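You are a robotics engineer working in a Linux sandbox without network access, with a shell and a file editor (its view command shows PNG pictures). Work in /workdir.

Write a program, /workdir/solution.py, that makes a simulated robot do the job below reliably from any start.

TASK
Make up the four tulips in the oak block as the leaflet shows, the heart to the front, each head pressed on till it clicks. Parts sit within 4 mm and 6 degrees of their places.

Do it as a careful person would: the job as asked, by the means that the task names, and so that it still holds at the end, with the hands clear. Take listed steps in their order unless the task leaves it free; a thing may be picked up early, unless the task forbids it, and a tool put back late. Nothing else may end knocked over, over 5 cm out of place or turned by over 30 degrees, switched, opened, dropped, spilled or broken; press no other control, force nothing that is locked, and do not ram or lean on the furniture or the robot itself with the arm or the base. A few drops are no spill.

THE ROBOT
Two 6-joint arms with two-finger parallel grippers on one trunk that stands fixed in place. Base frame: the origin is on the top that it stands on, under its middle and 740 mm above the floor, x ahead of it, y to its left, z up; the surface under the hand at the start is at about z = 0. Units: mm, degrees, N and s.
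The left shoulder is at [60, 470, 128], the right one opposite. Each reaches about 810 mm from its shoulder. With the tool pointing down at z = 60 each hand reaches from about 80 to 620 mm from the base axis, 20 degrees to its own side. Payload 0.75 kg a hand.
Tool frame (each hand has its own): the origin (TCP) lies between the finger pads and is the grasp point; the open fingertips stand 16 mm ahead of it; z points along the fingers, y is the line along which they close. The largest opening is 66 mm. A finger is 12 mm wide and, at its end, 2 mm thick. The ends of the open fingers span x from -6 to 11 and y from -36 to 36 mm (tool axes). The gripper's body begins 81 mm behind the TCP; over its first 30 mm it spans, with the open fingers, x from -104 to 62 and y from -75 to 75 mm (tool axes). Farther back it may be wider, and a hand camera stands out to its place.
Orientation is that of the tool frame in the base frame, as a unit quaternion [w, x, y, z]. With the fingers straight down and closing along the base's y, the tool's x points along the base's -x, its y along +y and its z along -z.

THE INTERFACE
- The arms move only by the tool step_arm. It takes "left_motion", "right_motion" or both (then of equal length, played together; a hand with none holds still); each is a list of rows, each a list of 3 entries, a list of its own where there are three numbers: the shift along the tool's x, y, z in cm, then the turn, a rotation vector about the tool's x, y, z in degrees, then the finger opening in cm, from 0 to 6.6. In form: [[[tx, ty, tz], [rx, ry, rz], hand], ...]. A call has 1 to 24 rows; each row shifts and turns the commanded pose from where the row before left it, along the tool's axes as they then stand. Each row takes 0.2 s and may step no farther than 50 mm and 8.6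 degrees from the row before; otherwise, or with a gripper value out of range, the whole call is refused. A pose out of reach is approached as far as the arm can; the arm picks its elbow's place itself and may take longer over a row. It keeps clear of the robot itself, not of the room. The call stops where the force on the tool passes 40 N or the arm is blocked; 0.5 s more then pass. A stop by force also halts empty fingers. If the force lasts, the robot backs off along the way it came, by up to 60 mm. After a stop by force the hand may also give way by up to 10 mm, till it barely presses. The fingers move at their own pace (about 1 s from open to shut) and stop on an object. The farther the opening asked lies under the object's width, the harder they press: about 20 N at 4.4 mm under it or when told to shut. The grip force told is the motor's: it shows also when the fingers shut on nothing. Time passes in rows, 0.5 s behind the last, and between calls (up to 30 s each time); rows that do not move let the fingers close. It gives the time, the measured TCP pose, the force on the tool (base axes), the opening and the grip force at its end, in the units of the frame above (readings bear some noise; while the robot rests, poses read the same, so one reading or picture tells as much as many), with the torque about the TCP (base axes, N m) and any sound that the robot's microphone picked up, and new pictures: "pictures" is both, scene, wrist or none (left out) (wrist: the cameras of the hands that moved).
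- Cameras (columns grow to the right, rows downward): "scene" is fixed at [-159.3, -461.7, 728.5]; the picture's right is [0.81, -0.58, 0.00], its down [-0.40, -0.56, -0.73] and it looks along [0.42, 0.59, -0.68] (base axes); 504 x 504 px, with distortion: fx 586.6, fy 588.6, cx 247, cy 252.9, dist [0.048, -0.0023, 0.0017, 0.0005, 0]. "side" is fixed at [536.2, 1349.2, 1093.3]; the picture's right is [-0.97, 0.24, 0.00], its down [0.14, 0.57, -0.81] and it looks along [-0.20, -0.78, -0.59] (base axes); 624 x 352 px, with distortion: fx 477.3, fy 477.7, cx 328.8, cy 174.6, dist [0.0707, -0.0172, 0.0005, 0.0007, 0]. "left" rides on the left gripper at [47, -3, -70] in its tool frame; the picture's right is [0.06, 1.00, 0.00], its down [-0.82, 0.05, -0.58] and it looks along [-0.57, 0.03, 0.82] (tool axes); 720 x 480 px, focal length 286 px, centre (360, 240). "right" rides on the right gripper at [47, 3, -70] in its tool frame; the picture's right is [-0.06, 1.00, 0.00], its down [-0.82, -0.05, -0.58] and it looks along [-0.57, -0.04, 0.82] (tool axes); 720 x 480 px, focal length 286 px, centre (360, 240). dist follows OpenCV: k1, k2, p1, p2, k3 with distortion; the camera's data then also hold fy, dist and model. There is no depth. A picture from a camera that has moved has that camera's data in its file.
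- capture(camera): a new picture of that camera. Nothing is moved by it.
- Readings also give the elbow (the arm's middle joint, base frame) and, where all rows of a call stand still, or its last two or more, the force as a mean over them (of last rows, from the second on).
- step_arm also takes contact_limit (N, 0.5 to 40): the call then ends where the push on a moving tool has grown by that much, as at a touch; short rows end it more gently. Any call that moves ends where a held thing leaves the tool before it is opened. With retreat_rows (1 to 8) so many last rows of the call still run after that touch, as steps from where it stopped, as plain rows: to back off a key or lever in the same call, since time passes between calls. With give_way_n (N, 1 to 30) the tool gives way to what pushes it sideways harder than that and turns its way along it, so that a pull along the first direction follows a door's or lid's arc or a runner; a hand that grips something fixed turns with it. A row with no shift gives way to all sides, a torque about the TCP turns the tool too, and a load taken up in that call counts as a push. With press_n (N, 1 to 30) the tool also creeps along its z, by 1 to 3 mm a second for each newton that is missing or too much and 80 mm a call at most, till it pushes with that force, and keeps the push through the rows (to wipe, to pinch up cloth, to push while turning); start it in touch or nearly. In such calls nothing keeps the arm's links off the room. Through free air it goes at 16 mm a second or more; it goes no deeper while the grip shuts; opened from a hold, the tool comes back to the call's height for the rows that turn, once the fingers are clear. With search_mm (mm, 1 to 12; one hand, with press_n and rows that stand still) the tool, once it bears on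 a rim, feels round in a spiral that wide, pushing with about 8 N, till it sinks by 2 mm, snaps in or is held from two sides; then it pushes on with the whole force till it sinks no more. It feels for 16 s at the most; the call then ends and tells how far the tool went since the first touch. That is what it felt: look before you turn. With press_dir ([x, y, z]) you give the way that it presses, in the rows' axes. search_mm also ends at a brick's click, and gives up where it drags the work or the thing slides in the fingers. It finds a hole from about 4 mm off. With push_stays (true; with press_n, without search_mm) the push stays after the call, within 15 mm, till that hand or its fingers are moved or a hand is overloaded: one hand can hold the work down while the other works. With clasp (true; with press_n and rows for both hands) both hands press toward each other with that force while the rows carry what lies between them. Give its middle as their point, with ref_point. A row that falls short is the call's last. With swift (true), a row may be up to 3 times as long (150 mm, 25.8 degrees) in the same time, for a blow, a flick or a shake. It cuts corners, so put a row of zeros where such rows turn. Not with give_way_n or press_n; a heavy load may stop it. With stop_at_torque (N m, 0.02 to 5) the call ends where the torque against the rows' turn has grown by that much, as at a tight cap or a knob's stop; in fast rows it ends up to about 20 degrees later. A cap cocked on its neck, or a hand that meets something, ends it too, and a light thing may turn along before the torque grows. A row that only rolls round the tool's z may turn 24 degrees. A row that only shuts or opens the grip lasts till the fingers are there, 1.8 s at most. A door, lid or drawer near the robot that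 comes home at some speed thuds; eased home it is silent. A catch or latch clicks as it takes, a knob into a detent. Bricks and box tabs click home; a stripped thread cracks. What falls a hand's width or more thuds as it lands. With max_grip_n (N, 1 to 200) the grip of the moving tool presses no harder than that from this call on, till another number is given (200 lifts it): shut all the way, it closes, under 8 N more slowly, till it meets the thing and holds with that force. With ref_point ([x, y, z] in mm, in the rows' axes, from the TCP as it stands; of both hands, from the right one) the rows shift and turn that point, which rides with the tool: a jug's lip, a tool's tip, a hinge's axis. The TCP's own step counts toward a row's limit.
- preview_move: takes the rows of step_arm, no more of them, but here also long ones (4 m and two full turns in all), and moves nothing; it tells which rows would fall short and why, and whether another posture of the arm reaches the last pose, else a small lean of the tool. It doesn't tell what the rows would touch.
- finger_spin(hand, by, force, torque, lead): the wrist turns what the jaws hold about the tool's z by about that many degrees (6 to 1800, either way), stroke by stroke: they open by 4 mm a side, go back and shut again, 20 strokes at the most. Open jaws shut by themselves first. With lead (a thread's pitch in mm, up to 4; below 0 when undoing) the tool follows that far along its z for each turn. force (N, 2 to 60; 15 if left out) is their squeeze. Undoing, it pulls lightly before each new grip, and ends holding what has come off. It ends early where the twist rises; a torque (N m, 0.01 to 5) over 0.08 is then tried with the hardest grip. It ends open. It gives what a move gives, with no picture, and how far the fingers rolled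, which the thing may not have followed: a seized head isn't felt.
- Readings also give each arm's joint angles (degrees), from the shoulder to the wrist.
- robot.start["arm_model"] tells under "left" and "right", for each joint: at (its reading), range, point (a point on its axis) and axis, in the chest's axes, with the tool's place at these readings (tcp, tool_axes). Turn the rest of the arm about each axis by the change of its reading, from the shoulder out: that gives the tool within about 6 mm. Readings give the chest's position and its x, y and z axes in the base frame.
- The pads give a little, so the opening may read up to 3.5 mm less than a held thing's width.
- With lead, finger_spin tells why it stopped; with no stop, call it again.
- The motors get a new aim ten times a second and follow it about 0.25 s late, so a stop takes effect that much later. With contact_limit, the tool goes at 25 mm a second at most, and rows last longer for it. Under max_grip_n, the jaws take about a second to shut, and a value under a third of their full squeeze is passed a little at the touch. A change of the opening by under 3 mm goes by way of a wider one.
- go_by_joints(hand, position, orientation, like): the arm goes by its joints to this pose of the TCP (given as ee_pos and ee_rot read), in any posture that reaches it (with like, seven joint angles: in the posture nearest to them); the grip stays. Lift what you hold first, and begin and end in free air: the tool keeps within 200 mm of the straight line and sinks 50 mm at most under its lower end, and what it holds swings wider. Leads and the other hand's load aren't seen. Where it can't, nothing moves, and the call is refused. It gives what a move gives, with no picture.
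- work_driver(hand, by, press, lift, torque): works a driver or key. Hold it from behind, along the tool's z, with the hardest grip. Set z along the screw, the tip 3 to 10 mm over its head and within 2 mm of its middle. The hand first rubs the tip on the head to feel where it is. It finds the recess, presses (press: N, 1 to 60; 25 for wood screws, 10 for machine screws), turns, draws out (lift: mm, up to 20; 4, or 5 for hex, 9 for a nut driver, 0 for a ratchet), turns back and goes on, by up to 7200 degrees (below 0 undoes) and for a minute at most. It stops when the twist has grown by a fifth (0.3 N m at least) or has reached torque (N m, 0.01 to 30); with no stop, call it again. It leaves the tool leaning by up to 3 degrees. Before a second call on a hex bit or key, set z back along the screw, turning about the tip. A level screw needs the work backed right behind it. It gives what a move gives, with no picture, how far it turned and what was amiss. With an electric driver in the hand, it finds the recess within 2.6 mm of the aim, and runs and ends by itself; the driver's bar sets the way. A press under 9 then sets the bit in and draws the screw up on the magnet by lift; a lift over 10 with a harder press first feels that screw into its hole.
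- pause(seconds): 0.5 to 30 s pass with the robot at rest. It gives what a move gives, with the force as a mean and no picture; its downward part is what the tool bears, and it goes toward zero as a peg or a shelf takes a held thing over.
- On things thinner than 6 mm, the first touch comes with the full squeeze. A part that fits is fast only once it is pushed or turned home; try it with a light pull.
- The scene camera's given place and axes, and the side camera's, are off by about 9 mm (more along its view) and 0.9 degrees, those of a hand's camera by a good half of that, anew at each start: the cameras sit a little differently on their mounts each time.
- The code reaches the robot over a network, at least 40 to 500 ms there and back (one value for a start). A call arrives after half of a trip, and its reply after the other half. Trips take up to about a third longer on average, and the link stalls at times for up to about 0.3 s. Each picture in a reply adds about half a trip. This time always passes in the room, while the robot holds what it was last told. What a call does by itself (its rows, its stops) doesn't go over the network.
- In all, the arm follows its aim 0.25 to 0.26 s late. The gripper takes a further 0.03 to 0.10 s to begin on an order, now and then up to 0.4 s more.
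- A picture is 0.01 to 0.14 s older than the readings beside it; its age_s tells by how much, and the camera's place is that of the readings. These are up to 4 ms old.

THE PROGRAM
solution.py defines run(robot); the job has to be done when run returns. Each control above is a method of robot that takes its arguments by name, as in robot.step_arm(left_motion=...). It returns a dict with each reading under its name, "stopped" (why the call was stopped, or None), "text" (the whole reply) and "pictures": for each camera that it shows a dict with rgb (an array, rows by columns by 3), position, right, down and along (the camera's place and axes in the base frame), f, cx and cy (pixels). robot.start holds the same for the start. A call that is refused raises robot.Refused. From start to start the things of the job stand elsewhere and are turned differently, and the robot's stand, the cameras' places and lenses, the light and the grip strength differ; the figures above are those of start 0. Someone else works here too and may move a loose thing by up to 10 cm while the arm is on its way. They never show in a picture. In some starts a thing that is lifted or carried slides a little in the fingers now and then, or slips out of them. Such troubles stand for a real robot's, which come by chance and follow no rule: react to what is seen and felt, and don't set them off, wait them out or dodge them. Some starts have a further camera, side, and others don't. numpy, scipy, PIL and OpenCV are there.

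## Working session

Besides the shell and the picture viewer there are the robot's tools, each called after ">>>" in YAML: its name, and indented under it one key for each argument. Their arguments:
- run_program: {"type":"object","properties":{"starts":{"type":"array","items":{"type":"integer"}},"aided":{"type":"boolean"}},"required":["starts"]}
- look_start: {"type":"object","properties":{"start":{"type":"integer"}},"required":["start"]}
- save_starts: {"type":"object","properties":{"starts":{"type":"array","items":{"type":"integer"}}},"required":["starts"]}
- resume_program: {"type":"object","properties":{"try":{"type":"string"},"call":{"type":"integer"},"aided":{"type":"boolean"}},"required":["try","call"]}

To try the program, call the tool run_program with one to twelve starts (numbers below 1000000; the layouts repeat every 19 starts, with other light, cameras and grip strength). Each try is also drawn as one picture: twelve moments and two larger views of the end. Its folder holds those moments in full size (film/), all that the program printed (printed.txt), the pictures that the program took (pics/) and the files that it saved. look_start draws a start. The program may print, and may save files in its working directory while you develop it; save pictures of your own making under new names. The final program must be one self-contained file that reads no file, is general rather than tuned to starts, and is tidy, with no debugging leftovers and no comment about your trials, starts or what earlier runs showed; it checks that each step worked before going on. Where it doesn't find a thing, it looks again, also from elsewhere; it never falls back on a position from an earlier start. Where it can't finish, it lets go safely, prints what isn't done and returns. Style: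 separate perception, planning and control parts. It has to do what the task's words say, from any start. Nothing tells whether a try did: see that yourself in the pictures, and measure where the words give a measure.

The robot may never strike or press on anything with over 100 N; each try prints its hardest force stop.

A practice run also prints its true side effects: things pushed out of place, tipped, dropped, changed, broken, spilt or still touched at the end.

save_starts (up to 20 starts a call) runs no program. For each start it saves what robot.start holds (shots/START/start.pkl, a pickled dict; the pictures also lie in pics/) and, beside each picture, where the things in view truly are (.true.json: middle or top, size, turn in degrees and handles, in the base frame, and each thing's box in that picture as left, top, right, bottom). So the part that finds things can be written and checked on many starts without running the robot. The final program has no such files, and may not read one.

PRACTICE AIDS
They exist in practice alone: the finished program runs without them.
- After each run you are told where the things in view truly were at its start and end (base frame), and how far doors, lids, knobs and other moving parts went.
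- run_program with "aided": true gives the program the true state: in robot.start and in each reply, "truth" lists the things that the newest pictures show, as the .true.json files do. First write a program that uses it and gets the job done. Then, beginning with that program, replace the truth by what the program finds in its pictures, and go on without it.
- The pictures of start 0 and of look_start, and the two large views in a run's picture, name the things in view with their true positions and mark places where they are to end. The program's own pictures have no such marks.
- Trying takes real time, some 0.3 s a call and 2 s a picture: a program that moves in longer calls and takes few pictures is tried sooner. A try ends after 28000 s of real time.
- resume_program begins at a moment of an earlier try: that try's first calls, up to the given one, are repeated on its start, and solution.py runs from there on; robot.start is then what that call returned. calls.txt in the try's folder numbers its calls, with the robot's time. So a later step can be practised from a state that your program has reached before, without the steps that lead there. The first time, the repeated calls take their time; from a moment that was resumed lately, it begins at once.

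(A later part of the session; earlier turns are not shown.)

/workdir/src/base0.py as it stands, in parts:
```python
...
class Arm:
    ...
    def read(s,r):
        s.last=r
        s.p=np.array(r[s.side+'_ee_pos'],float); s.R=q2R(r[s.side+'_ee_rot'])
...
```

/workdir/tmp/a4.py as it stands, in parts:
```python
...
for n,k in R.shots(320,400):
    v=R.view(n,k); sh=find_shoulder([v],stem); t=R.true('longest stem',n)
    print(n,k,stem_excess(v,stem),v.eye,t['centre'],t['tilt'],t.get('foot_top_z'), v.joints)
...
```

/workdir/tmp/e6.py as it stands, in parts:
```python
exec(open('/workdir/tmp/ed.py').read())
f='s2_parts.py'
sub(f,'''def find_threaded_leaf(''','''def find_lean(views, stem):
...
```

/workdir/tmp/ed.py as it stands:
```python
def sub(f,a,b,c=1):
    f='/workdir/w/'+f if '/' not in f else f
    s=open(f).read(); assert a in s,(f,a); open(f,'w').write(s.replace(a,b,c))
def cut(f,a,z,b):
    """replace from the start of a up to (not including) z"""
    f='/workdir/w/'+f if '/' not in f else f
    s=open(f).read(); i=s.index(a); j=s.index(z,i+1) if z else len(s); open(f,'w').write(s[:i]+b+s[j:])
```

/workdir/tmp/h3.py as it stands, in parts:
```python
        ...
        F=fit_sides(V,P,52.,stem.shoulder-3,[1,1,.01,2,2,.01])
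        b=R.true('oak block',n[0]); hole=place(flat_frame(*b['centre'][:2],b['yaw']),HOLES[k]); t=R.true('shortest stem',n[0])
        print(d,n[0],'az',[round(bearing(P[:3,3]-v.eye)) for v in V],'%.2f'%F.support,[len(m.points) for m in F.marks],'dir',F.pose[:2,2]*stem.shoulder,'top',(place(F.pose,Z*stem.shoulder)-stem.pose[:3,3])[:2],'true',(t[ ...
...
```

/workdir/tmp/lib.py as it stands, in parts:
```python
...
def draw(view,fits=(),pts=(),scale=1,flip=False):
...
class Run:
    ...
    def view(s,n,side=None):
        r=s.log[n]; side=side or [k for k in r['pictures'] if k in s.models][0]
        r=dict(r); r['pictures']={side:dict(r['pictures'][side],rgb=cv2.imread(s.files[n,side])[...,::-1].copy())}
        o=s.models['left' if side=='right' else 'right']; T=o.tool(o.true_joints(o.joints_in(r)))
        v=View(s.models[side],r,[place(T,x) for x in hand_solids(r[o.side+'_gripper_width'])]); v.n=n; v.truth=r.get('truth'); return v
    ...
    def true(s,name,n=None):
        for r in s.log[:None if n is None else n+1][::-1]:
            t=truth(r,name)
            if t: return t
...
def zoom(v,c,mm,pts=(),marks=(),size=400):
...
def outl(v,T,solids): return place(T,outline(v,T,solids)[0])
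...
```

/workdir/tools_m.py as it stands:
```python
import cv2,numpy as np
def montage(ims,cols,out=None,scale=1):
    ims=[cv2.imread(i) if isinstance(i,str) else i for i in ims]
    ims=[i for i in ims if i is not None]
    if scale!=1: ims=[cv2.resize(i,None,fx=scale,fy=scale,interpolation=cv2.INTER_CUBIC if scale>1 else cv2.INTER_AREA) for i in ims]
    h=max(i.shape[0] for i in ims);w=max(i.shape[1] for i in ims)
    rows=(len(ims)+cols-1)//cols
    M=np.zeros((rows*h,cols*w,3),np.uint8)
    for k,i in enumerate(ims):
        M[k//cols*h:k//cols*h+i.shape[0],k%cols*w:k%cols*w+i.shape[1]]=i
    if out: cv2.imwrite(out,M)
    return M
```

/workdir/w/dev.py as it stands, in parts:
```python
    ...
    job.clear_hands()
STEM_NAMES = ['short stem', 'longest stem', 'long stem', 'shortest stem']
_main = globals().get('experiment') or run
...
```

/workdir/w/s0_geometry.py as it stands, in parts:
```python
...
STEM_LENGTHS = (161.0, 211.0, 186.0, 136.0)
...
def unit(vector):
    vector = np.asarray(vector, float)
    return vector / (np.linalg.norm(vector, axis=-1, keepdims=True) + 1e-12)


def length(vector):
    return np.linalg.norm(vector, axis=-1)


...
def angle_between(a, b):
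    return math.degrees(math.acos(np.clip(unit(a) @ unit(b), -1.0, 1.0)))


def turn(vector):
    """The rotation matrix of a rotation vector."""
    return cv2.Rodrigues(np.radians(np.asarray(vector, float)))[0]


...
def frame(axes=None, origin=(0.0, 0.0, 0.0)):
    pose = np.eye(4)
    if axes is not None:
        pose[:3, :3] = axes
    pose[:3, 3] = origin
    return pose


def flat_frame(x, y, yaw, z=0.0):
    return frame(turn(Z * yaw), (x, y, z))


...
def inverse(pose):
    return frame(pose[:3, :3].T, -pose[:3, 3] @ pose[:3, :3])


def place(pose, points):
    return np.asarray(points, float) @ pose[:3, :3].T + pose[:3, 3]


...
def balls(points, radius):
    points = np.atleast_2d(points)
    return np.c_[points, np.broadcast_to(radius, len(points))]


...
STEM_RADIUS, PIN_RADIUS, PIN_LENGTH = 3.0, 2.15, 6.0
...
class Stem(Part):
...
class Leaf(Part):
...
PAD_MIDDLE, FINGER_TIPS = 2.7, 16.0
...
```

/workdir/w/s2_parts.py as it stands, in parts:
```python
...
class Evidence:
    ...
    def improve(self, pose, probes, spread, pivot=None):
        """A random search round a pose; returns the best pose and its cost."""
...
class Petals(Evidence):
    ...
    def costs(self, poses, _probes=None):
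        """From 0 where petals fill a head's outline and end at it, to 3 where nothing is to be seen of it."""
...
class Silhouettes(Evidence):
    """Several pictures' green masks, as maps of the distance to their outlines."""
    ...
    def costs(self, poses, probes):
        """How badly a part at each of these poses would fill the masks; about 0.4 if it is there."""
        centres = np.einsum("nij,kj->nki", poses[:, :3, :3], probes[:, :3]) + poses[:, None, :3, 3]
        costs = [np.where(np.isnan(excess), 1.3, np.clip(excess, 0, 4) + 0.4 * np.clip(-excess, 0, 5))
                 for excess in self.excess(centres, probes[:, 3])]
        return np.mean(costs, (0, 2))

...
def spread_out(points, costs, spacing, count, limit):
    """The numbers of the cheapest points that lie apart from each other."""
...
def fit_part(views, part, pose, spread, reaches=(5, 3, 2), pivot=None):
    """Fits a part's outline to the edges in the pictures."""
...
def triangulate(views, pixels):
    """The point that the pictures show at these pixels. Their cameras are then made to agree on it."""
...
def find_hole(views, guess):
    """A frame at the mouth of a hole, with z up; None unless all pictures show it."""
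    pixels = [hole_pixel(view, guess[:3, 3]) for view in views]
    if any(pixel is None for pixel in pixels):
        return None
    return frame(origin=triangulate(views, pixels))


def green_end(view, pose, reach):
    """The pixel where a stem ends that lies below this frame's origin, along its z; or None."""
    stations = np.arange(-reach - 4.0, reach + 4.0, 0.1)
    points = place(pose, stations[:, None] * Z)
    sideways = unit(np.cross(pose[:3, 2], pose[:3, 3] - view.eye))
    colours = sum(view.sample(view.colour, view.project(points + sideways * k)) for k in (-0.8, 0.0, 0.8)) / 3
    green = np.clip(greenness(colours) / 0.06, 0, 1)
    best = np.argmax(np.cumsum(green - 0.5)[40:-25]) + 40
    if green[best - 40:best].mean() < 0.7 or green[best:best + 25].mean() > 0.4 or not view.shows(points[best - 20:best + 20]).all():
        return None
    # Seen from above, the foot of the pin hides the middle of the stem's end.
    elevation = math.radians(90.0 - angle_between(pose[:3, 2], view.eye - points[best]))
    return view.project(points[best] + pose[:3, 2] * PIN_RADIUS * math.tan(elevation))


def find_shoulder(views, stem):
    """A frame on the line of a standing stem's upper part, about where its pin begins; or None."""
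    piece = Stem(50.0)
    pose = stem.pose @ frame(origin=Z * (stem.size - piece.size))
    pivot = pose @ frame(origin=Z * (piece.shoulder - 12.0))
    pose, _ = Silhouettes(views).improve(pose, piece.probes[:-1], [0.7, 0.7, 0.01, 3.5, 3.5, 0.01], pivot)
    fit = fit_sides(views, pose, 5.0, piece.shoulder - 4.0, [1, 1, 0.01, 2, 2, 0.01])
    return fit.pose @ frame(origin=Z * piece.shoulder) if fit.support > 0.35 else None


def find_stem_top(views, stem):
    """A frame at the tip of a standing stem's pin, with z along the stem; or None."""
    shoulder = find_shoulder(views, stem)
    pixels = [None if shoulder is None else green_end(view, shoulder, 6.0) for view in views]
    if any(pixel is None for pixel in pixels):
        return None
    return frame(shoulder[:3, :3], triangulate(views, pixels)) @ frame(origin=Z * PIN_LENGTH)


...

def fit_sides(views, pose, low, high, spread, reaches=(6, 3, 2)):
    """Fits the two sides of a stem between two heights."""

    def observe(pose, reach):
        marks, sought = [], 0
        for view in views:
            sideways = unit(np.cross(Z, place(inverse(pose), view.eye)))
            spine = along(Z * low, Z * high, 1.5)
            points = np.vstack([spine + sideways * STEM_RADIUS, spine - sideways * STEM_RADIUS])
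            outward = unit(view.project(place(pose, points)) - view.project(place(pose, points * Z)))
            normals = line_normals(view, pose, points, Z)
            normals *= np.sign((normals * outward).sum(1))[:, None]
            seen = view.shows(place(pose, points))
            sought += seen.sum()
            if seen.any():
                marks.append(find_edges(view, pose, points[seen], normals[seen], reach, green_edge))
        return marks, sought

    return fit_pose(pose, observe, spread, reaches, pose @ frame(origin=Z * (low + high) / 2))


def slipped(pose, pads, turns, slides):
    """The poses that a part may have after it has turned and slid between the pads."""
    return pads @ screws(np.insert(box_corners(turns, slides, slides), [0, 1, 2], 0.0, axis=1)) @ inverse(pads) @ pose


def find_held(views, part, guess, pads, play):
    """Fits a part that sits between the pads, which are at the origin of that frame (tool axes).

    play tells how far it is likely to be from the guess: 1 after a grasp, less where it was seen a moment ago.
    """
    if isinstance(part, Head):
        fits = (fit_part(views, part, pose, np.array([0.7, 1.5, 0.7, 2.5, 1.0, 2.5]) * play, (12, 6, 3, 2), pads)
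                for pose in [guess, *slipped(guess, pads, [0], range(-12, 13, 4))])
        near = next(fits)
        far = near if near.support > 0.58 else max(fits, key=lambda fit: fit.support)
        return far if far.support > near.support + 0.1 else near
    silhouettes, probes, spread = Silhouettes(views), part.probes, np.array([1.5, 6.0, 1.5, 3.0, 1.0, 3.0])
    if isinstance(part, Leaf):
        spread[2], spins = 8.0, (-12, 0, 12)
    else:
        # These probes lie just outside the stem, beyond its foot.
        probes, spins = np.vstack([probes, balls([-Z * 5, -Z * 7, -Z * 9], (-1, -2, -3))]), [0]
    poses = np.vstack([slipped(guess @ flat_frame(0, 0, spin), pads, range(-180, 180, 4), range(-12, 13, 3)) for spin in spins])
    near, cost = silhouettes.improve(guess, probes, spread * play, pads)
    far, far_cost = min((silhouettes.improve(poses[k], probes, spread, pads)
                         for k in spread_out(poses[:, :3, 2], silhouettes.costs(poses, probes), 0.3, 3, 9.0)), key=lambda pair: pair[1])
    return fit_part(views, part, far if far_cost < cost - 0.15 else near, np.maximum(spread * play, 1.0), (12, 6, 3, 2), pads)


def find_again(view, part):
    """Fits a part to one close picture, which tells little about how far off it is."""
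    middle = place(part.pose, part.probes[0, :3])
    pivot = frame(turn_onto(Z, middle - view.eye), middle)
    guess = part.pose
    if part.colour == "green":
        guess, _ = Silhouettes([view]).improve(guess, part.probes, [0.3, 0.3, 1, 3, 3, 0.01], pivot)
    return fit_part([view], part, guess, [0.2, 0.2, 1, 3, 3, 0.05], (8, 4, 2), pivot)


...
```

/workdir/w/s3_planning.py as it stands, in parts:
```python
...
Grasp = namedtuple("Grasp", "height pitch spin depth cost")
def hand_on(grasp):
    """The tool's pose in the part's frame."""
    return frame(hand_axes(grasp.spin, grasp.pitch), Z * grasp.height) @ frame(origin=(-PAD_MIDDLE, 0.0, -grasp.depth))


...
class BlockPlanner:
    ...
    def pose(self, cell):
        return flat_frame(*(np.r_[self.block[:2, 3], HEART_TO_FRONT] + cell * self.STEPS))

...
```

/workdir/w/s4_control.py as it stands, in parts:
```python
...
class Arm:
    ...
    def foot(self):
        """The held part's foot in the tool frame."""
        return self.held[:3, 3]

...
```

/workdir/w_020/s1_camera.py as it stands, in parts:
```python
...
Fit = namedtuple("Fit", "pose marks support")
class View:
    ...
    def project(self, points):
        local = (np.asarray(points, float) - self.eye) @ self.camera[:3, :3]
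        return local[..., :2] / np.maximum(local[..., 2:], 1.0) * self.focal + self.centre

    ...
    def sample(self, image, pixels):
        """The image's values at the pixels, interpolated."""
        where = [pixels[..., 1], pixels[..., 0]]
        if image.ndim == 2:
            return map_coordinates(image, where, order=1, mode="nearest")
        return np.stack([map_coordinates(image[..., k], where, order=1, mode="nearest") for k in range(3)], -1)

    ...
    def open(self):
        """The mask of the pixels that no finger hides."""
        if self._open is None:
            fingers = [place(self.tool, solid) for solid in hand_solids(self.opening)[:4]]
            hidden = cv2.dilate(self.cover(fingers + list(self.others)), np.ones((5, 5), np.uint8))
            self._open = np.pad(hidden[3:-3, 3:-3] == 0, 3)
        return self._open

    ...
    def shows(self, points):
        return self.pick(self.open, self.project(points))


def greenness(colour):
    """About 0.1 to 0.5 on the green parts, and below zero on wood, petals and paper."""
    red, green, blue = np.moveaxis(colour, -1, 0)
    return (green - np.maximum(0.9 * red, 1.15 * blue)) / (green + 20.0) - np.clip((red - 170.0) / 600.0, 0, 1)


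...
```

```bash
cd /workdir; grep -E " again " runs/021_start2/notes.txt | cut -c1-130 | sed -n 5,14p; grep -E " again " runs/021_start7/notes.txt | cut -c1-130 | sed -n 5,10p;  grep -vE " settle " runs/021_start7/notes.txt | awk '$1>=640 && $1<=830' | grep -vE " held | lower | truth" | cut -c1-150
```

```text
369 t1056 again 0.89 1.00 T[ 368.4 -183.1   14.6] z[ 0.94 -0.23  0.26] x[ 0.34  0.45 -0.83]
459 t1349 again 0.93 0.52 T[ 482.9 -177.3   10.4] z[ 0.05 -0.    1.  ] x[ 1.   -0.02 -0.05]
543 t1609 again 0.37 3.00 T[ 483.4 -240.    10.8] z[ 0.05 -0.05  1.  ] x[ 1.   -0.05 -0.06]
564 t1686 again 0.31 5.17 T[ 482.1 -238.5   10.9] z[ 0.06 -0.07  1.  ] x[ 1.   -0.07 -0.07]
586 t1766 again 0.72 0.76 T[ 415.8 -243.2   10.7] z[ 0.05 -0.    1.  ] x[ 1.   -0.02 -0.05]
664 t2003 again 0.94 1.16 T[ 481.7 -243.7   10. ] z[0.06 0.   1.  ] x[ 1.   -0.03 -0.06]
784 t2341 again 0.88 2.90 T[ 282.8 -242.5   10.3] z[ 0.01 -0.    1.  ] x[ 1.    0.05 -0.01]
833 t2456 again 0.94 0.98 T[ 350.8 -176.8   10.9] z[ 0.01 -0.    1.  ] x[ 1.    0.04 -0.01]
868 t2543 again 0.92 1.92 T[ 349.2 -242.2    9. ] z[-0.01 -0.03  1.  ] x[1.   0.03 0.01]
911 t2657 again 0.91 1.87 T[ 284.5 -177.1   10.8] z[-0.02 -0.01  1.  ] x[1.   0.1  0.02]
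357 t976 again 0.78 1.68 T[466.4 -40.1  13. ] z[ 0.05 -0.01  1.  ] x[ 0.96 -0.29 -0.05]
427 t1179 again 0.25 12.07 T[ 509.3 -114.1    6.8] z[ 0.04 -0.02  1.  ] x[ 0.95 -0.3  -0.05]
449 t1253 again 0.94 2.46 T[529.8 -57.9  12.1] z[ 0.06 -0.02  1.  ] x[ 0.96 -0.28 -0.07]
558 t1544 again 0.42 1.52 T[ 512.5 -121.1   13.8] z[ 0.05 -0.02  1.  ] x[ 0.96 -0.28 -0.06]
648 t1802 again 0.91 1.71 T[ 447.4 -104.2   13.5] z[0.09 0.02 1.  ] x[ 0.97 -0.21 -0.09]
756 t2074 again 0.90 4.51 T[320.8 -69.    9.1] z[ 0.01 -0.01  1.  ] x[ 1.   -0.03 -0.01]
644 t1783 leaf 3 2.42 0.83 -37.12 0.71 -89.70 T[213.3 -16.8  45.7] z[ 0.05 -0.05  1.  ] x[ 0.8  -0.6  -0.07]
644 t1783 CHECKPOINT leaf 4
644 t1783 grasp [[-8.30, right, leaf 1, [11, 20, 7.50, 9, 5.00]]]
648 t1802 again 0.91 1.71 T[ 447.4 -104.2   13.5] z[0.09 0.02 1.  ] x[ 0.97 -0.21 -0.09]
651 t1808 gripped 13.00 [-0.39 -0.19  0.2 ]
653 t1813 way 8.17 109.50 98.40 [ 68.25  24.11  60.37  13.22  80.47 -41.72]
657 t1830 watch -148.00 70.00 [  32.34   29.71   67.39   65.29  111.19 -106.4 ]
659 t1833 off [ 3.   -3.3  11.54] 0.57 T[211.5  36.6 199.7] z[-0.  0.  1.] x[1. 0. 0.]
661 t1836 off [ 0.13 -0.18 11.6 ] 0.23 T[211.5  36.8 199.5] z[-0.  0.  1.] x[1. 0. 0.]
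666 t1845 off [-0.96  0.04  3.53] 0.49 T[211.7  36.7 199.8] z[0.01 0.01 1.  ] x[ 1.    0.   -0.01]
671 t1854 off [-1.05  0.47  3.48] 0.53 T[211.9  36.5 199.8] z[0.01 0.   1.  ] x[ 1.   -0.   -0.01]
676 t1862 off [0.54 0.04 5.3 ] 0.04 T[211.4  36.6 199.8] z[ 0. -0.  1.] x[ 1.  0. -0.]
682 t1876 down [  1.21   0.77 -95.74] [-0.3 -1.5 -1.4]
696 t1920 leaf 2 68.78 0.82 141.35 0.67 -89.87 T[212.5  36.7  45.8] z[-0.1   0.03  0.99] x[-0.78  0.62 -0.09]
696 t1920 swing 68.78 left 54.00 [[188.00, 204.00], [188.00, 204.00], [195.85, 204.00], [188.00, 204.00], [188.00, 200.63]]
703 t1944 collar 13.40
704 t1946 swung [-0.63 -0.23 -0.06] -359.76 13.40 [-5.1  4.6  1.3]
708 t1955 collar 12.40
709 t1957 swung [-0.13  0.07 -0.1 ] -359.93 12.40 [-0.8 -0.7  0.3]
713 t1964 collar 12.40
714 t1966 swung [-0.51 -0.3  -0.25] -360.07 12.40 [-0.5  1.2  0.2]
718 t1974 collar 13.40
719 t1976 swung [-0.11 -0.18 -0.1 ] -360.07 13.40 [-0.8 -0.2  0.1]
723 t1984 collar 13.20
724 t1986 swung [-0.51 -0.71 -0.05] -359.92 13.20 [ 0.7 -0.1 -1.2]
734 t2011 leaf 2 -1.32 0.74 -148.64 0.81 -89.96 T[212.5  36.1  45.5] z[-0.07 -0.02  1.  ] x[-0.85 -0.52 -0.07]
734 t2011 swing -1.32 left 54.00 [[204.00, 202.68]]
740 t2025 collar 13.50
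741 t2027 swung [0.25 0.01 0.07] -359.86 13.50 [-0.5  1.6 -0.5]
751 t2052 leaf 2 -1.27 0.76 -148.66 0.79 -89.93 T[213.2  36.2  45.6] z[-0.08 -0.06  1.  ] x[-0.85 -0.52 -0.1 ]
751 t2052 CHECKPOINT leaf 3
751 t2052 grasp [[-1.59, right, pink head, [29, 35, 75.00, 6, 1.38]]]
756 t2074 again 0.90 4.51 T[320.8 -69.    9.1] z[ 0.01 -0.01  1.  ] x[ 1.   -0.03 -0.01]
761 t2084 gripped 33.20 [ 0.18 -0.25  0.17]
763 t2088 way 2.57 75.00 9.00 [76.52 34.43 49.72 -1.   60.86  1.73]
767 t2110 watch -20.00 57.00 [111.24 -13.5  129.18 -59.25  77.32 112.55]
769 t2113 off [-5.94 -4.71 12.98] 2.06 T[213.9 146.1 174.2] z[0.02 0.01 1.  ] x[ 1.   -0.   -0.02]
771 t2116 off [-1.34 -0.    9.92] 0.69 T[214.  145.9 174.1] z[0.02 0.02 1.  ] x[ 1.   -0.   -0.02]
774 t2121 off [-0.11  0.19  4.05] 1.56 T[214.1 145.7 173.9] z[0.02 0.01 1.  ] x[ 1.   -0.   -0.02]
778 t2127 in touch [-0.96 -4.4  -2.83]
781 t2135 unseen None
782 t2136 unseen None
783 t2140 watch -36.00 73.00 [117.47 -26.78 145.79 -78.82  74.59 116.22]
785 t2143 unseen None
786 t2144 unseen None
790 t2165 watch -148.00 73.00 [  27.21   16.29   98.27   60.26  108.89 -124.34]
792 t2168 unseen None
793 t2169 unseen None
794 t2171 SETBACK press_head [0] the pink head would not go on
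794 t2171 way 0.21 75.61 9.00 [76.51 30.26 59.99 -0.72 51.05  1.95]
800 t2196 watch -20.00 57.00 [111.24 -13.5  129.18 -59.25  77.32 112.55]
802 t2199 off [-0.12 -1.27  4.08] 3.05 T[207.8 141.5 175. ] z[-0.02 -0.03  1.  ] x[ 1.   -0.    0.02]
807 t2207 off [-0.29 -1.3   3.91] 1.28 T[208.4 142.8 175. ] z[-0.02 -0.01  1.  ] x[1.   0.   0.02]
810 t2211 off [-0.15 -0.85  3.73] 2.38 T[208.7 143.5 175. ] z[-0.01 -0.01  1.  ] x[1.   0.   0.01]
815 t2219 off [-0.19 -1.62  4.31] 3.02 T[209.6 145.3 175. ] z[-0.01  0.    1.  ] x[ 1.   -0.    0.01]
818 t2224 off [-0.24 -1.26  2.85] 0.94 T[209.7 147.1 175. ] z[-0.01  0.01  1.  ] x[1.   0.   0.01]
823 t2232 off [-2.12 -1.49  4.8 ] 0.59 T[210.7 147.7 173.8] z[-0.    0.02  1.  ] x[1. 0. 0.]
826 t2236 off [-0.01 -0.49 10.47] 0.33 T[211.  147.8 174.1] z[-0.    0.02  1.  ] x[1. 0. 0.]
830 t2242 off [ 0.06 -0.08  3.73] 0.75 T[210.9 147.8 174. ] z[0.   0.02 1.  ] x[ 1.  0. -0.]
```

```bash
cd /workdir; grep -vE " settle " runs/021_start7/notes.txt | awk '$1>=769 && $1<=845' | grep -E " held | lower | press |seated" | cut -c1-110; cd tmp; cat > a7.py <<'E'
from lib import *
R=Run('021_start7')
rows=[]
for n in (774,778,781,802,807,815):
    rows.append(np.vstack([zoom(R.view(n,k),np.array([212,145,177.]),22,[],[],250) for k in('right','left')]))
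    print(n,R.true('pink tulip head',n)['centre'],R.true('short stem',n)['centre'])
cv2.imwrite('o.png',np.hstack(rows))
E
python3 a7.py
```

```text
769 t2113 held 0.80 [-1.16  0.29 -2.53] [ 0.02  2.89 -0.13]
771 t2116 held 0.74 [-0.14 -0.01 -0.17] [ 0.06  0.42 -0.05]
774 t2121 held 0.73 [-0.08 -0.03  0.06] [ 0.11  0.38 -0.1 ]
775 t2123 lower 0.00 [0.18 2.16 3.84] [ 0.2  2.4 -0.2]
776 t2124 lower 1.50 [ 0.08  1.61 -1.3 ] [1.7 8.5 2.6]
777 t2126 lower 3.00 [ 0.82  2.12 -1.7 ] [ 4.2 16.8  5.5]
778 t2127 held 0.58 [-6.96 -1.15 -1.83] [ 0.19  0.01 -0.03]
802 t2199 held 0.77 [6.69 1.19 1.85] [-0.16  0.77  0.24]
807 t2207 held 0.78 [0.03 0.1  0.02] [ 0.01 -0.08  0.02]
810 t2211 held 0.74 [0.13 0.02 0.04] [ 0.06 -0.43 -0.03]
815 t2219 held 0.74 [-0.12 -0.17 -0.31] [0.01 0.6  0.02]
818 t2224 held 0.74 [-0.05  0.14  0.29] [ 0.06 -0.   -0.05]
823 t2232 held 0.75 [ 0.19  0.02 -0.36] [ 0.1  -0.29 -0.07]
826 t2236 held 0.75 [ 0.   -0.02  0.21] [ 0.04 -0.32 -0.04]
830 t2242 held 0.76 [ 0.02 -0.02 -0.15] [-0.02  0.04  0.03]
831 t2244 lower 0.00 [ 0.5  -0.16  0.12] [-0.7 -5.9 -2.5]
832 t2246 lower 1.50 [ 1.09  0.34 -1.19] [-1.1 -3.2 -2.2]
833 t2248 lower 3.00 [ 1.14  0.17 -3.  ] [ 4.4 17.5  8.3]
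835 t2250 press 2.50 [-1.03 -1.23 -0.63] [-1.5 -5.5 -0.1] 0
836 t2251 press 5.00 [ 0.24 -1.51 -0.53] [2.3 9.3 8.1] 0
837 t2252 press 7.50 [-0.05 -1.95 -2.06] [-0.8 -7.   1.1] 1
837 t2252 seated 5.50 1
774 [215.0, 144.0, 206.0] [213.0, 142.0, 93.0]
778 [216.0, 144.0, 200.0] [213.0, 144.0, 92.0]
781 [214.0, 140.0, 205.0] [212.0, 141.0, 97.0]
802 [208.0, 137.0, 207.0] [210.0, 140.0, 98.0]
807 [208.0, 137.0, 207.0] [210.0, 141.0, 98.0]
815 [210.0, 139.0, 207.0] [211.0, 142.0, 98.0]
```

View /workdir/tmp/o.png

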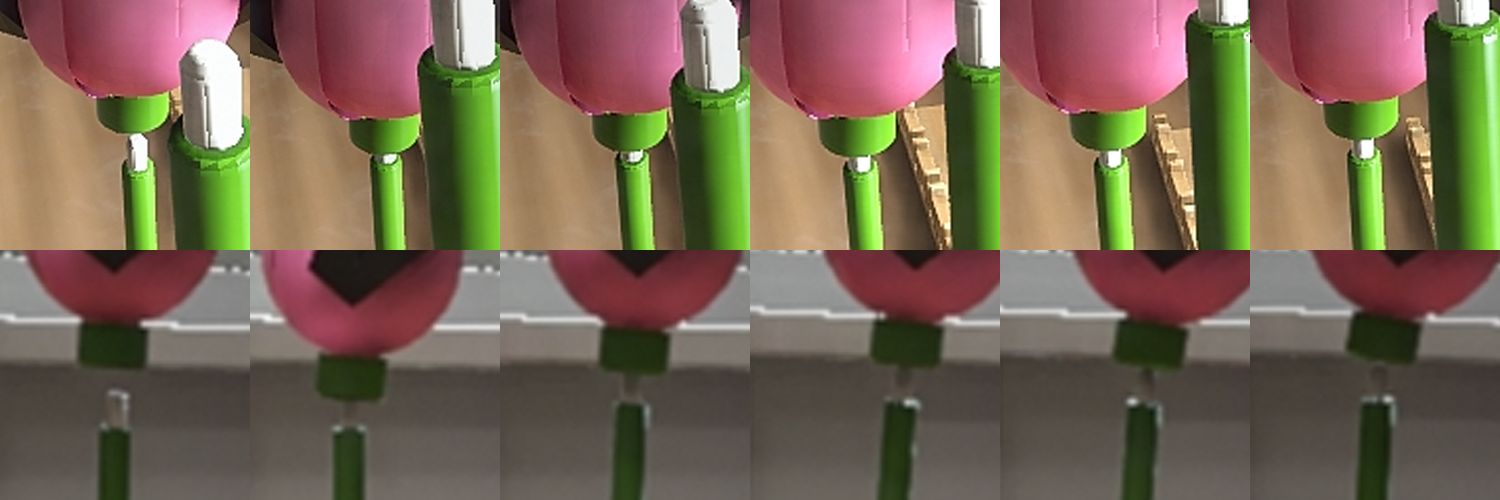

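```bash
cd /workdir/tmp; cat > a8.py <<'E'
from lib import *
ims=[]
for d,n,nm in (('021_start2',543,'leaf 2'),('021_start2',564,'leaf 2'),('021_start7',427,'leaf 3'),('021_start7',558,'leaf 3')):
    R=Run(d); v=R.view(n); T=dict([x for x in R.notes if x[1]=='parts'][0][2])[nm]; L=Leaf(0); L.pose=T
    f=find_again(v,L); print(f.support,[x[2] for x in R.notes if x[1]=='grasp' and x[0]<n][-1])
    im=draw(v,[f],[outl(v,T,L.solids)],flip=True); ims.append(im)
cv2.imwrite('o.png',np.vstack([np.hstack(ims[:2]),np.hstack(ims[2:])]))
import collections
S=collections.defaultdict(list)
for d in sorted(glob.glob('/workdir/runs/02[01]_*')):
    R=Run(d); kind=None; first=True
    for x in R.notes:
        if x[1]=='grasp': kind=[k for k in('stem','leaf','head') if k in x[2][0][2]][0]
        if x[1]=='watch': first=True
        if x[1]=='held': S[kind,first].append((x[2],length(x[3]))); first=False
for k,v in S.items():
    v=np.array(v); print(k,len(v),'support pct',np.percentile(v[:,0],[0,10,50]),'jumps',v[v[:,1]>3].round(1).tolist() if k[0]!='stem' else '')
E
python3 a8.py
```

```text
0.3741935483870968 [(np.float64(-4.897179887040419), 'right', 'leaf 2', [11, 30, np.float64(0.0), 9, np.float64(3.671119504026059)])]
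0.3092105263157895 [(np.float64(-4.791901956121917), 'right', 'leaf 2', [11, 30, np.float64(0.0), 9, np.float64(4.102202906062423)])]
0.2534246575342466 [(np.float64(-7.832619662281649), 'right', 'leaf 3', [9, 45, np.float64(0.0), 9, np.float64(3.0841093305787144)])]
0.43506493506493504 [(np.float64(-5.516943233657003), 'right', 'leaf 3', [11, 30, np.float64(0.0), 9, np.float64(3.6891787179080806)])]
('stem', True) 26 support pct [0.61 0.68 0.78] jumps 
('stem', False) 94 support pct [0.56 0.64 0.74] jumps 
('leaf', True) 13 support pct [0.6  0.62 0.76] jumps [[0.6, 3.2], [0.9, 3.2]]
('leaf', False) 27 support pct [0.66 0.68 0.8 ] jumps []
('head', True) 19 support pct [0.46 0.54 0.73] jumps [[0.8, 4.5], [0.8, 7.0], [0.8, 8.3]]
('head', False) 50 support pct [0.41 0.49 0.73] jumps [[0.5, 3.3], [0.6, 7.3]]
```

View /workdir/tmp/o.png

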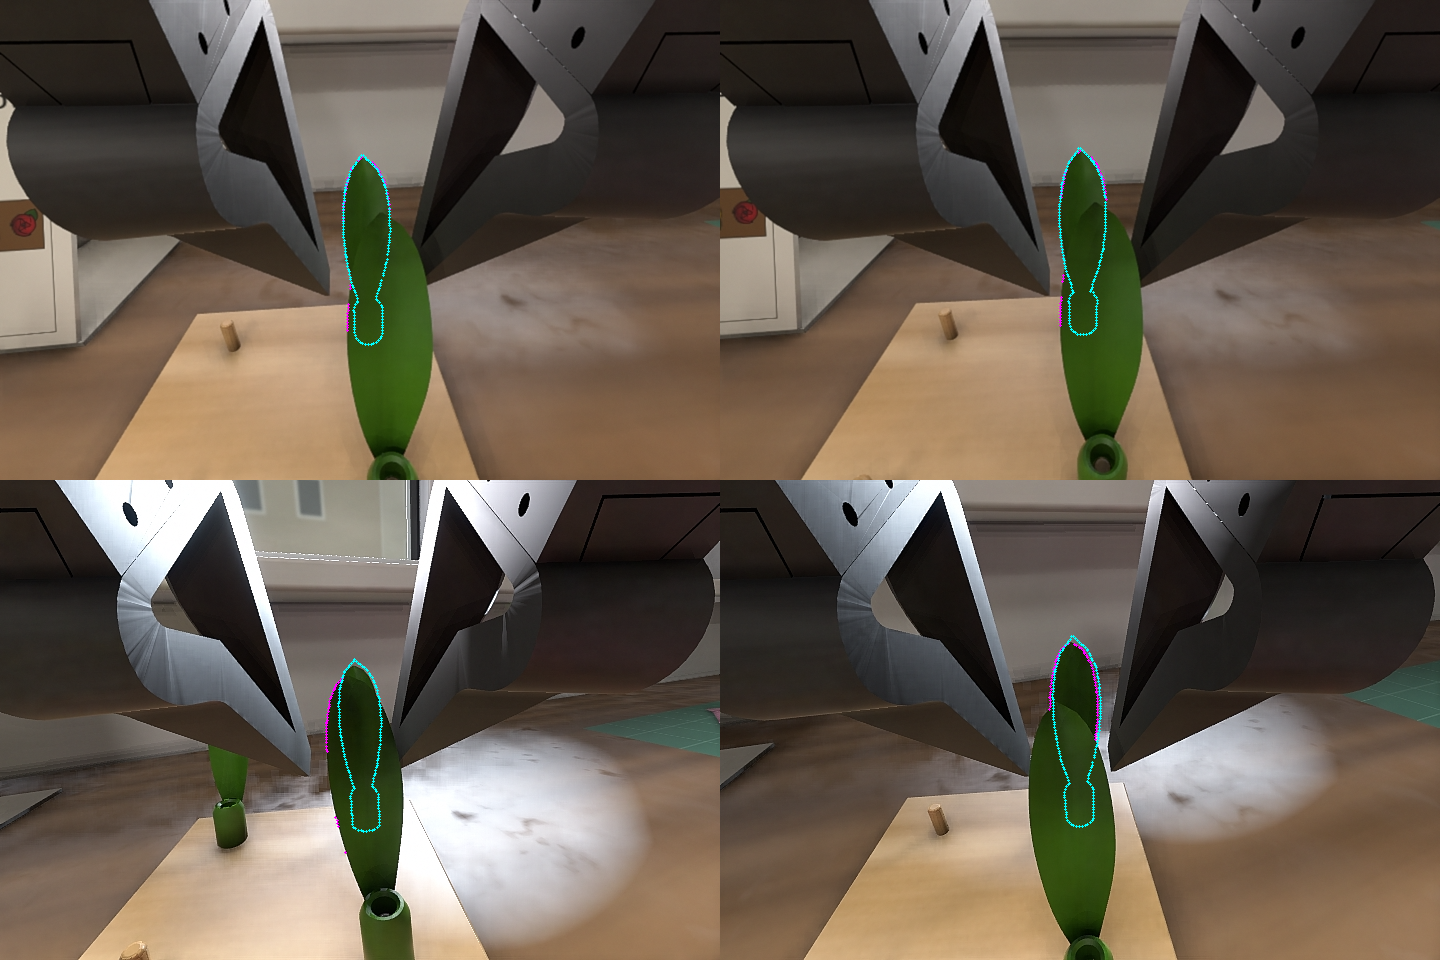

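```bash
cd /workdir; cp -r w w_021; cd tmp; cat > h2.py <<'E'
from lib import *
# replay of in-hand stem fits against the true foot height
import sys
E=[]
for d in sys.argv[1:]:
    R=Run(d); held=None
    for i,n in enumerate(R.notes):
        if n[1]=='grasp':
            g=n[2][0]; side,name,gr=g[1],g[2],Grasp(*g[3]); held=inverse(hand_on(gr)); play=1.0
        if n[1]=='watch': play=1.0
        if n[1]=='off' and 'stem' in name and (n[0],side) in R.files:
            part=Stem(float(name[:3])); V=[R.view(n[0],side),R.view(n[0],'left' if side=='right' else 'right')]
            hole=find_hole(V,frame(origin=(*n[4][:2,3],44)))
            if hole is None: continue
            tool=V[0].tool; pads=tool@frame(origin=(PAD_MIDDLE,0,7)); f=find_held(V,part,tool@held,pads,play); play=0.4
            if f.support>0.35: held=inverse(tool)@f.pose
            t=R.true(['short stem','longest stem','long stem','shortest stem'][STEM_LENGTHS.index(part.size) if isinstance(STEM_LENGTHS,(list,tuple)) else list(STEM_LENGTHS).index(part.size)],n[0])
            off=f.pose[:3,3]-hole[:3,3]; tz=t['centre'][2]-part.size/2-44
            fz=[m for m in f.marks]; nf=[int((m.points[:,2]<1).sum()) for m in f.marks]
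            E.append((off[2]-tz,n[2][2]-tz,f.support,angle_between(f.pose[:3,2],Z)-t['tilt']))
            if abs(off[2]-tz)>1.5 or f.support<0.5: print(d,n[0],off,tz,'old',n[2],round(f.support,2),nf)
E=np.array(E); print(len(E),'new',np.percentile(abs(E[:,0]),[50,90,100]),'old',np.percentile(abs(E[:,1]),[50,90,100]),'support',np.percentile(E[:,2],[0,10,50]),'tilt',np.percentile(abs(E[:,3]),[50,90,100]))
E
python3 - <<'E'
exec(open('/workdir/tmp/ed.py').read())
sub('s2_parts.py','''        # These probes lie just outside the stem, beyond its foot.
        probes, spins = np.vstack([probes, balls([-Z * 5, -Z * 7, -Z * 9], (-1, -2, -3))]), [0]''','''        # Some probes lie beyond the foot, and only the stem's lower part is fitted: it is the foot that counts.
        probes, spins = np.vstack([probes, probes[:1], balls([-Z * 1.5, -Z * 3.0], (-1.5, -3.0))]), [0]
        part = Stem(75.0)''')
E
ls ../runs/020_start5/pics | head -3; time python3 h2.py 021_start10 021_start2 021_start8 021_start7 020_start5 020_start23 020_start28 020_start31
```

```text
000_left.json
000_left.png
000_right.json
021_start10 165 [-0.    0.51  0.98] -2.5 old [-2.69 -0.36  7.51] 0.81 [7, 4]
021_start10 190 [1.63 2.7  1.56] -0.5 old [-1.37  1.56  6.54] 0.83 [6, 6]
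021_start10 203 [2.9  8.59 3.33] 0.5 old [2.65 8.84 7.46] 0.91 [8, 5]
021_start2 187 [ 1.54 -1.24  2.3 ] -0.5 old [ 1.46 -1.24  5.38] 0.8 [7, 1]
021_start2 192 [ 6.46 -2.67  1.9 ] -2.5 old [ 6.39 -2.75  6.16] 0.84 [2, 0]
021_start2 194 [-4.47 -1.63  7.07] 1.5 old [-4.78 -1.53 12.68] 0.71 [7, 3]
021_start2 213 [13.58 -7.22  8.21] -3.5 old [13.86 -7.12 11.47] 0.9 [2, 4]
021_start2 326 [ 0.24 -0.65  3.7 ] 2.0 old [-0.06 -0.71  3.8 ] 0.99 [8, 5]
021_start2 345 [ 0.86 -1.8   2.55] 1.0 old [ 0.25 -1.81  2.81] 0.95 [8, 1]
021_start2 349 [-0.54  1.    2.62] 1.0 old [-0.69  1.19  2.65] 0.97 [8, 5]
021_start8 311 [-2.07  0.03 19.04] 12.5 old [-2.14 -0.24 19.16] 0.72 [8, 4]
021_start8 314 [0.2  0.27 2.99] -3.5 old [0.14 0.48 3.11] 0.71 [8, 4]
021_start7 185 [ 3.76 -0.74  0.97] -3.5 old [ 3.8  -0.85  4.19] 0.77 [7, 1]
021_start7 195 [ 3.76 -0.81  0.66] -4.5 old [ 3.85 -0.59  0.7 ] 0.8 [8, 2]
021_start7 274 [ 2.69 -5.06  0.84] -4.0 old [ 2.5  -4.7   4.65] 0.84 [5, 3]
021_start7 284 [ 2.27 -5.01  0.6 ] -2.0 old [ 1.72 -5.04  6.17] 0.79 [7, 0]
021_start7 291 [ 1.84 -5.46  0.2 ] -3.0 old [ 1.16 -5.62  5.81] 0.84 [6, 0]
020_start5 113 [ 0.72  0.39 24.71] 18.0 old [ 0.35  0.54 17.12] 0.71 [0, 1]
020_start5 118 [ 1.17  0.16 26.63] 4.0 old [0.64 0.38 3.86] 0.8 [2, 2]
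020_start5 121 [ 0.45 -0.11 24.23] 4.0 old [-0.14 -0.02  3.47] 0.78 [4, 1]
020_start5 437 [ 0.76 -1.48 26.94] 17.5 old [ 1.02 -1.38 18.  ] 0.76 [1, 3]
020_start5 442 [ 2.9  -0.21 22.51] 2.5 old [0.02 0.22 4.29] 0.67 [1, 1]
020_start5 449 [ 4.   -1.04 23.89] 4.5 old [-1.37  0.06  5.46] 0.67 [1, 1]
020_start5 454 [ 4.61 -0.57 21.44] 2.5 old [ 0.14 -0.24  2.66] 0.58 [2, 1]
020_start5 487 [ 0.43 -0.56  7.45] 2.5 old [ 0.51 -0.63  3.31] 0.81 [1, 2]
020_start5 490 [ 0.38 -0.15  7.26] 1.5 old [ 0.34 -0.27  2.85] 0.85 [2, 2]
020_start5 499 [-0.64 -0.55  9.46] 7.5 old [-0.53 -0.5   8.12] 0.86 [3, 4]
020_start5 502 [ 0.22 -0.78  6.94] 3.5 old [ 0.29 -0.86  4.62] 0.8 [2, 2]
020_start5 507 [-0.36 -0.76  5.75] 3.5 old [-0.16 -0.55  4.1 ] 0.79 [2, 3]
020_start23 162 [ 0.14 -0.13 18.61] 3.0 old [ 0.15 -0.08  2.89] 0.75 [1, 3]
020_start23 491 [-0.52  0.74  4.55] 2.5 old [-0.37  0.46  5.01] 0.73 [3, 2]
020_start23 526 [0.22 1.48 5.28] 3.5 old [0.07 1.09 5.17] 0.61 [3, 2]
020_start23 535 [0.34 0.77 4.11] 2.5 old [0.18 0.26 3.97] 0.65 [5, 5]
020_start28 144 [-0.46  0.69 19.06] 9.0 old [-0.54  0.74  8.93] 0.69 [0, 2]
020_start28 147 [-0.4   0.12 13.25] 4.0 old [-0.16  0.05  4.04] 0.66 [0, 2]
020_start28 465 [-1.42  0.34  7.46] 3.5 old [-1.33  0.24  7.52] 0.64 [3, 2]
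020_start28 468 [5.97 1.22 3.6 ] -1.5 old [ 6.2   1.29 -1.62] 0.63 [1, 2]
020_start28 473 [-5.81 -0.66 16.05] 9.5 old [-6.01 -0.57  9.68] 0.58 [5, 2]
020_start28 477 [-0.4  -0.02 14.67] 10.5 old [-0.29  0.02 11.74] 0.71 [4, 1]
020_start28 480 [0.63 0.54 6.77] 2.5 old [0.59 0.66 1.63] 0.63 [3, 2]
020_start28 482 [-0.59 -0.05  8.55] 3.5 old [-0.59 -0.06  3.2 ] 0.59 [0, 2]
020_start28 521 [-0.35 -0.28  5.48] 3.5 old [-0.15 -0.26  5.44] 0.74 [4, 4]
117 new [ 0.99  6.54 22.63] old [ 1.33  7.71 14.97] support [0.58 0.67 0.8 ] tilt [  0.42   2.07 179.27]
real	0m41.943s
user	0m41.111s
sys	0m0.780s
```

```bash
cd /workdir/tmp; python3 - <<'E'
exec(open('/workdir/tmp/ed.py').read())
cut('s2_parts.py','def green_end(','def find_shoulder(','''def green_end(view, pose, reach):
    """How far beyond this frame's origin a stem ends that comes along its z; None if that isn't seen."""
    stations = np.arange(-reach - 4.0, reach + 4.0, 0.1)
    points = place(pose, stations[:, None] * Z)
    sideways = unit(np.cross(pose[:3, 2], pose[:3, 3] - view.eye))
    colours = sum(view.sample(view.colour, view.project(points + sideways * k)) for k in (-0.8, 0.0, 0.8)) / 3
    green = np.clip(greenness(colours) / 0.06, 0, 1)
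    sums = np.cumsum(green - 0.5)
    best = np.argmax((sums - np.minimum.accumulate(sums))[40:-25]) + 40
    if green[best - 40:best].mean() < 0.7 or green[best:best + 25].mean() > 0.4 or not view.shows(points[best - 20:best + 20]).all():
        return None
    # Seen aslant, the green ends at a rim and not in the middle.
    elevation = math.radians(90.0 - angle_between(pose[:3, 2], view.eye - points[best]))
    return stations[best] + PIN_RADIUS * math.tan(elevation)


''')
cut('s2_parts.py','''    pixels = [None if shoulder is None else green_end(''','def fit_sides(','''    ends = [None if shoulder is None else green_end(view, shoulder, 6.0) for view in views]
    if None in ends:
        return None
    pixels = [view.project(place(shoulder, Z * end)) for view, end in zip(views, ends)]
    return frame(shoulder[:3, :3], triangulate(views, pixels)) @ frame(origin=Z * PIN_LENGTH)


def stem_excess(view, stem):
    """How much higher a stem stands in its hole than it should; None if its end isn't seen."""
    shoulder = find_shoulder([view], stem)
    return None if shoulder is None else green_end(view, shoulder, 34.0)


''')
cut('s2_parts.py','''    silhouettes, probes, spread = Silhouettes(views), part.probes, np.array([1.5, 6.0''','def find_again(','''    silhouettes, probes = Silhouettes(views), part.probes
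    spread, spins = np.array([1.5, 6.0, 8.0 if isinstance(part, Leaf) else 1.5, 3.0, 1.0, 3.0]), (-12, 0, 12)
    poses = np.vstack([slipped(guess @ flat_frame(0, 0, spin), pads, range(-180, 180, 4), range(-12, 13, 3)) for spin in spins])
    near, cost = silhouettes.improve(guess, probes, spread * play, pads)
    far, far_cost = min((silhouettes.improve(poses[k], probes, spread, pads)
                         for k in spread_out(poses[:, :3, 2], silhouettes.costs(poses, probes), 0.3, 3, 9.0)), key=lambda pair: pair[1])
    pose, spread = far if far_cost < cost - 0.15 else near, np.maximum(spread * play, 1.0)
    if isinstance(part, Leaf):
        return fit_part(views, part, pose, spread, (12, 6, 3, 2), pads)
    return fit_foot(views, pose @ frame(origin=Z * (place(inverse(pose), pads[:3, 3])[2] - place(inverse(guess), pads[:3, 3])[2])))


def fit_foot(views, pose):
    """Fits the lower part of a stem: first its sides, then its foot."""
    piece = Stem(80.0)
    pose = fit_sides(views, pose, 2.0, piece.shoulder, [2, 2, 0.01, 2, 2, 0.01], (10, 5, 3)).pose
    ends = [end for view in views if (end := green_end(view, pose @ frame(turn(X * 180)), 16.0)) is not None]
    if not ends:
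        return Fit(pose, [], 0.0)
    return fit_part(views, piece, pose @ frame(origin=-Z * min(ends, key=abs)), [1, 1, 0.01, 1, 1, 1], (4, 2))


''')
E
time python3 h2.py 021_start10 021_start2 021_start8 021_start7 020_start5 020_start23 020_start28 020_start31
```

```text
021_start10 165 [-0.09  0.46  0.98] -2.5 old [-2.69 -0.36  7.51] 0.81 [8, 4]
021_start10 190 [1.55 2.64 1.54] -0.5 old [-1.37  1.56  6.54] 0.81 [7, 6]
021_start10 203 [2.91 8.64 3.36] 0.5 old [2.65 8.84 7.46] 0.92 [8, 5]
021_start10 226 [-4.68 -8.27  1.36] 0.5 old [-4.04 -4.7   8.84] 0.34 [1, 0]
021_start10 228 [1.87 2.38 1.07] 0.5 old [3.43 3.33 9.51] 0.4 [3, 1]
021_start10 230 [ -5.69  -3.27 -15.47] 1.5 old [-2.05 -4.99  7.9 ] 0.0 []
021_start2 187 [ 1.56 -1.24  2.24] -0.5 old [ 1.46 -1.24  5.38] 0.77 [5, 2]
021_start2 192 [ 6.4  -2.61 -0.29] -2.5 old [ 6.39 -2.75  6.16] 0.83 [6, 0]
021_start2 194 [-4.43 -1.66  7.08] 1.5 old [-4.78 -1.53 12.68] 0.7 [7, 3]
021_start2 226 [ -6.14 -10.74   3.02] 1.5 old [ -6.3  -10.98   2.52] 0.82 [8, 5]
021_start2 228 [-0.99 -0.23  9.58] 8.5 old [-1.04  0.46  9.47] 0.31 [5, 3]
021_start2 232 [ 0.41 -1.21  3.25] 2.5 old [ 0.42 -1.33  3.86] 0.33 [6, 1]
021_start2 236 [-0.83  0.46  3.25] 2.5 old [-0.85  1.24  3.11] 0.36 [6, 3]
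021_start2 240 [-29.3  -20.16 -12.72] 2.5 old [-0.07 -0.    3.54] 0.0 []
021_start2 326 [ 0.28 -0.68  3.73] 2.0 old [-0.06 -0.71  3.8 ] 1.0 [8, 5]
021_start2 349 [-0.5   0.99  2.57] 1.0 old [-0.69  1.19  2.65] 0.99 [8, 5]
021_start8 311 [-2.05  0.07 19.06] 12.5 old [-2.14 -0.24 19.16] 0.72 [8, 4]
021_start8 314 [0.07 0.28 3.1 ] -3.5 old [0.14 0.48 3.11] 0.7 [8, 3]
021_start7 195 [ 3.84 -0.82 -2.64] -4.5 old [ 3.85 -0.59  0.7 ] 0.74 [0, 4]
021_start7 274 [ 2.66 -5.07  0.83] -4.0 old [ 2.5  -4.7   4.65] 0.88 [5, 3]
021_start7 284 [ 2.23 -5.04  0.56] -2.0 old [ 1.72 -5.04  6.17] 0.81 [5, 1]
021_start7 291 [-19.92 -10.36  32.32] -3.0 old [ 1.16 -5.62  5.81] 0.0 []
020_start5 449 [-1.1  -0.19  6.41] 4.5 old [-1.37  0.06  5.46] 0.67 [0, 5]
020_start5 487 [ 0.35 -0.6   4.05] 2.5 old [ 0.51 -0.63  3.31] 0.79 [0, 4]
020_start5 490 [ 0.24 -0.19  3.32] 1.5 old [ 0.34 -0.27  2.85] 0.82 [0, 4]
020_start5 499 [-0.72 -0.57  9.48] 7.5 old [-0.53 -0.5   8.12] 0.87 [3, 4]
020_start5 502 [ 0.16 -0.8   5.29] 3.5 old [ 0.29 -0.86  4.62] 0.8 [1, 3]
020_start5 507 [-0.22 -0.72  5.61] 3.5 old [-0.16 -0.55  4.1 ] 0.81 [2, 4]
020_start23 162 [-0.14 -0.03  5.1 ] 3.0 old [ 0.15 -0.08  2.89] 0.7 [0, 3]
020_start23 491 [-0.61  0.7   4.32] 2.5 old [-0.37  0.46  5.01] 0.69 [3, 2]
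020_start23 526 [0.24 1.4  5.13] 3.5 old [0.07 1.09 5.17] 0.66 [4, 2]
020_start23 535 [0.35 0.8  4.11] 2.5 old [0.18 0.26 3.97] 0.68 [5, 5]
020_start28 141 [-3.55 -0.96 18.78] 16.0 old [-3.36 -1.09 16.27] 0.66 [0, 2]
020_start28 144 [-0.72  0.89 15.43] 9.0 old [-0.54  0.74  8.93] 0.66 [0, 1]
020_start28 147 [-0.38 -0.01 17.87] 4.0 old [-0.16  0.05  4.04] 0.71 [2, 1]
020_start28 482 [-0.69 -0.02  5.04] 3.5 old [-0.59 -0.06  3.2 ] 0.58 [0, 4]
020_start28 521 [-0.3  -0.28  5.37] 3.5 old [-0.15 -0.26  5.44] 0.72 [4, 3]
117 new [ 0.86  2.75 35.32] old [ 1.33  7.71 14.97] support [0.   0.6  0.79] tilt [  0.44   1.65 179.33]
real	0m58.338s
user	0m55.398s
sys	0m2.238s
```

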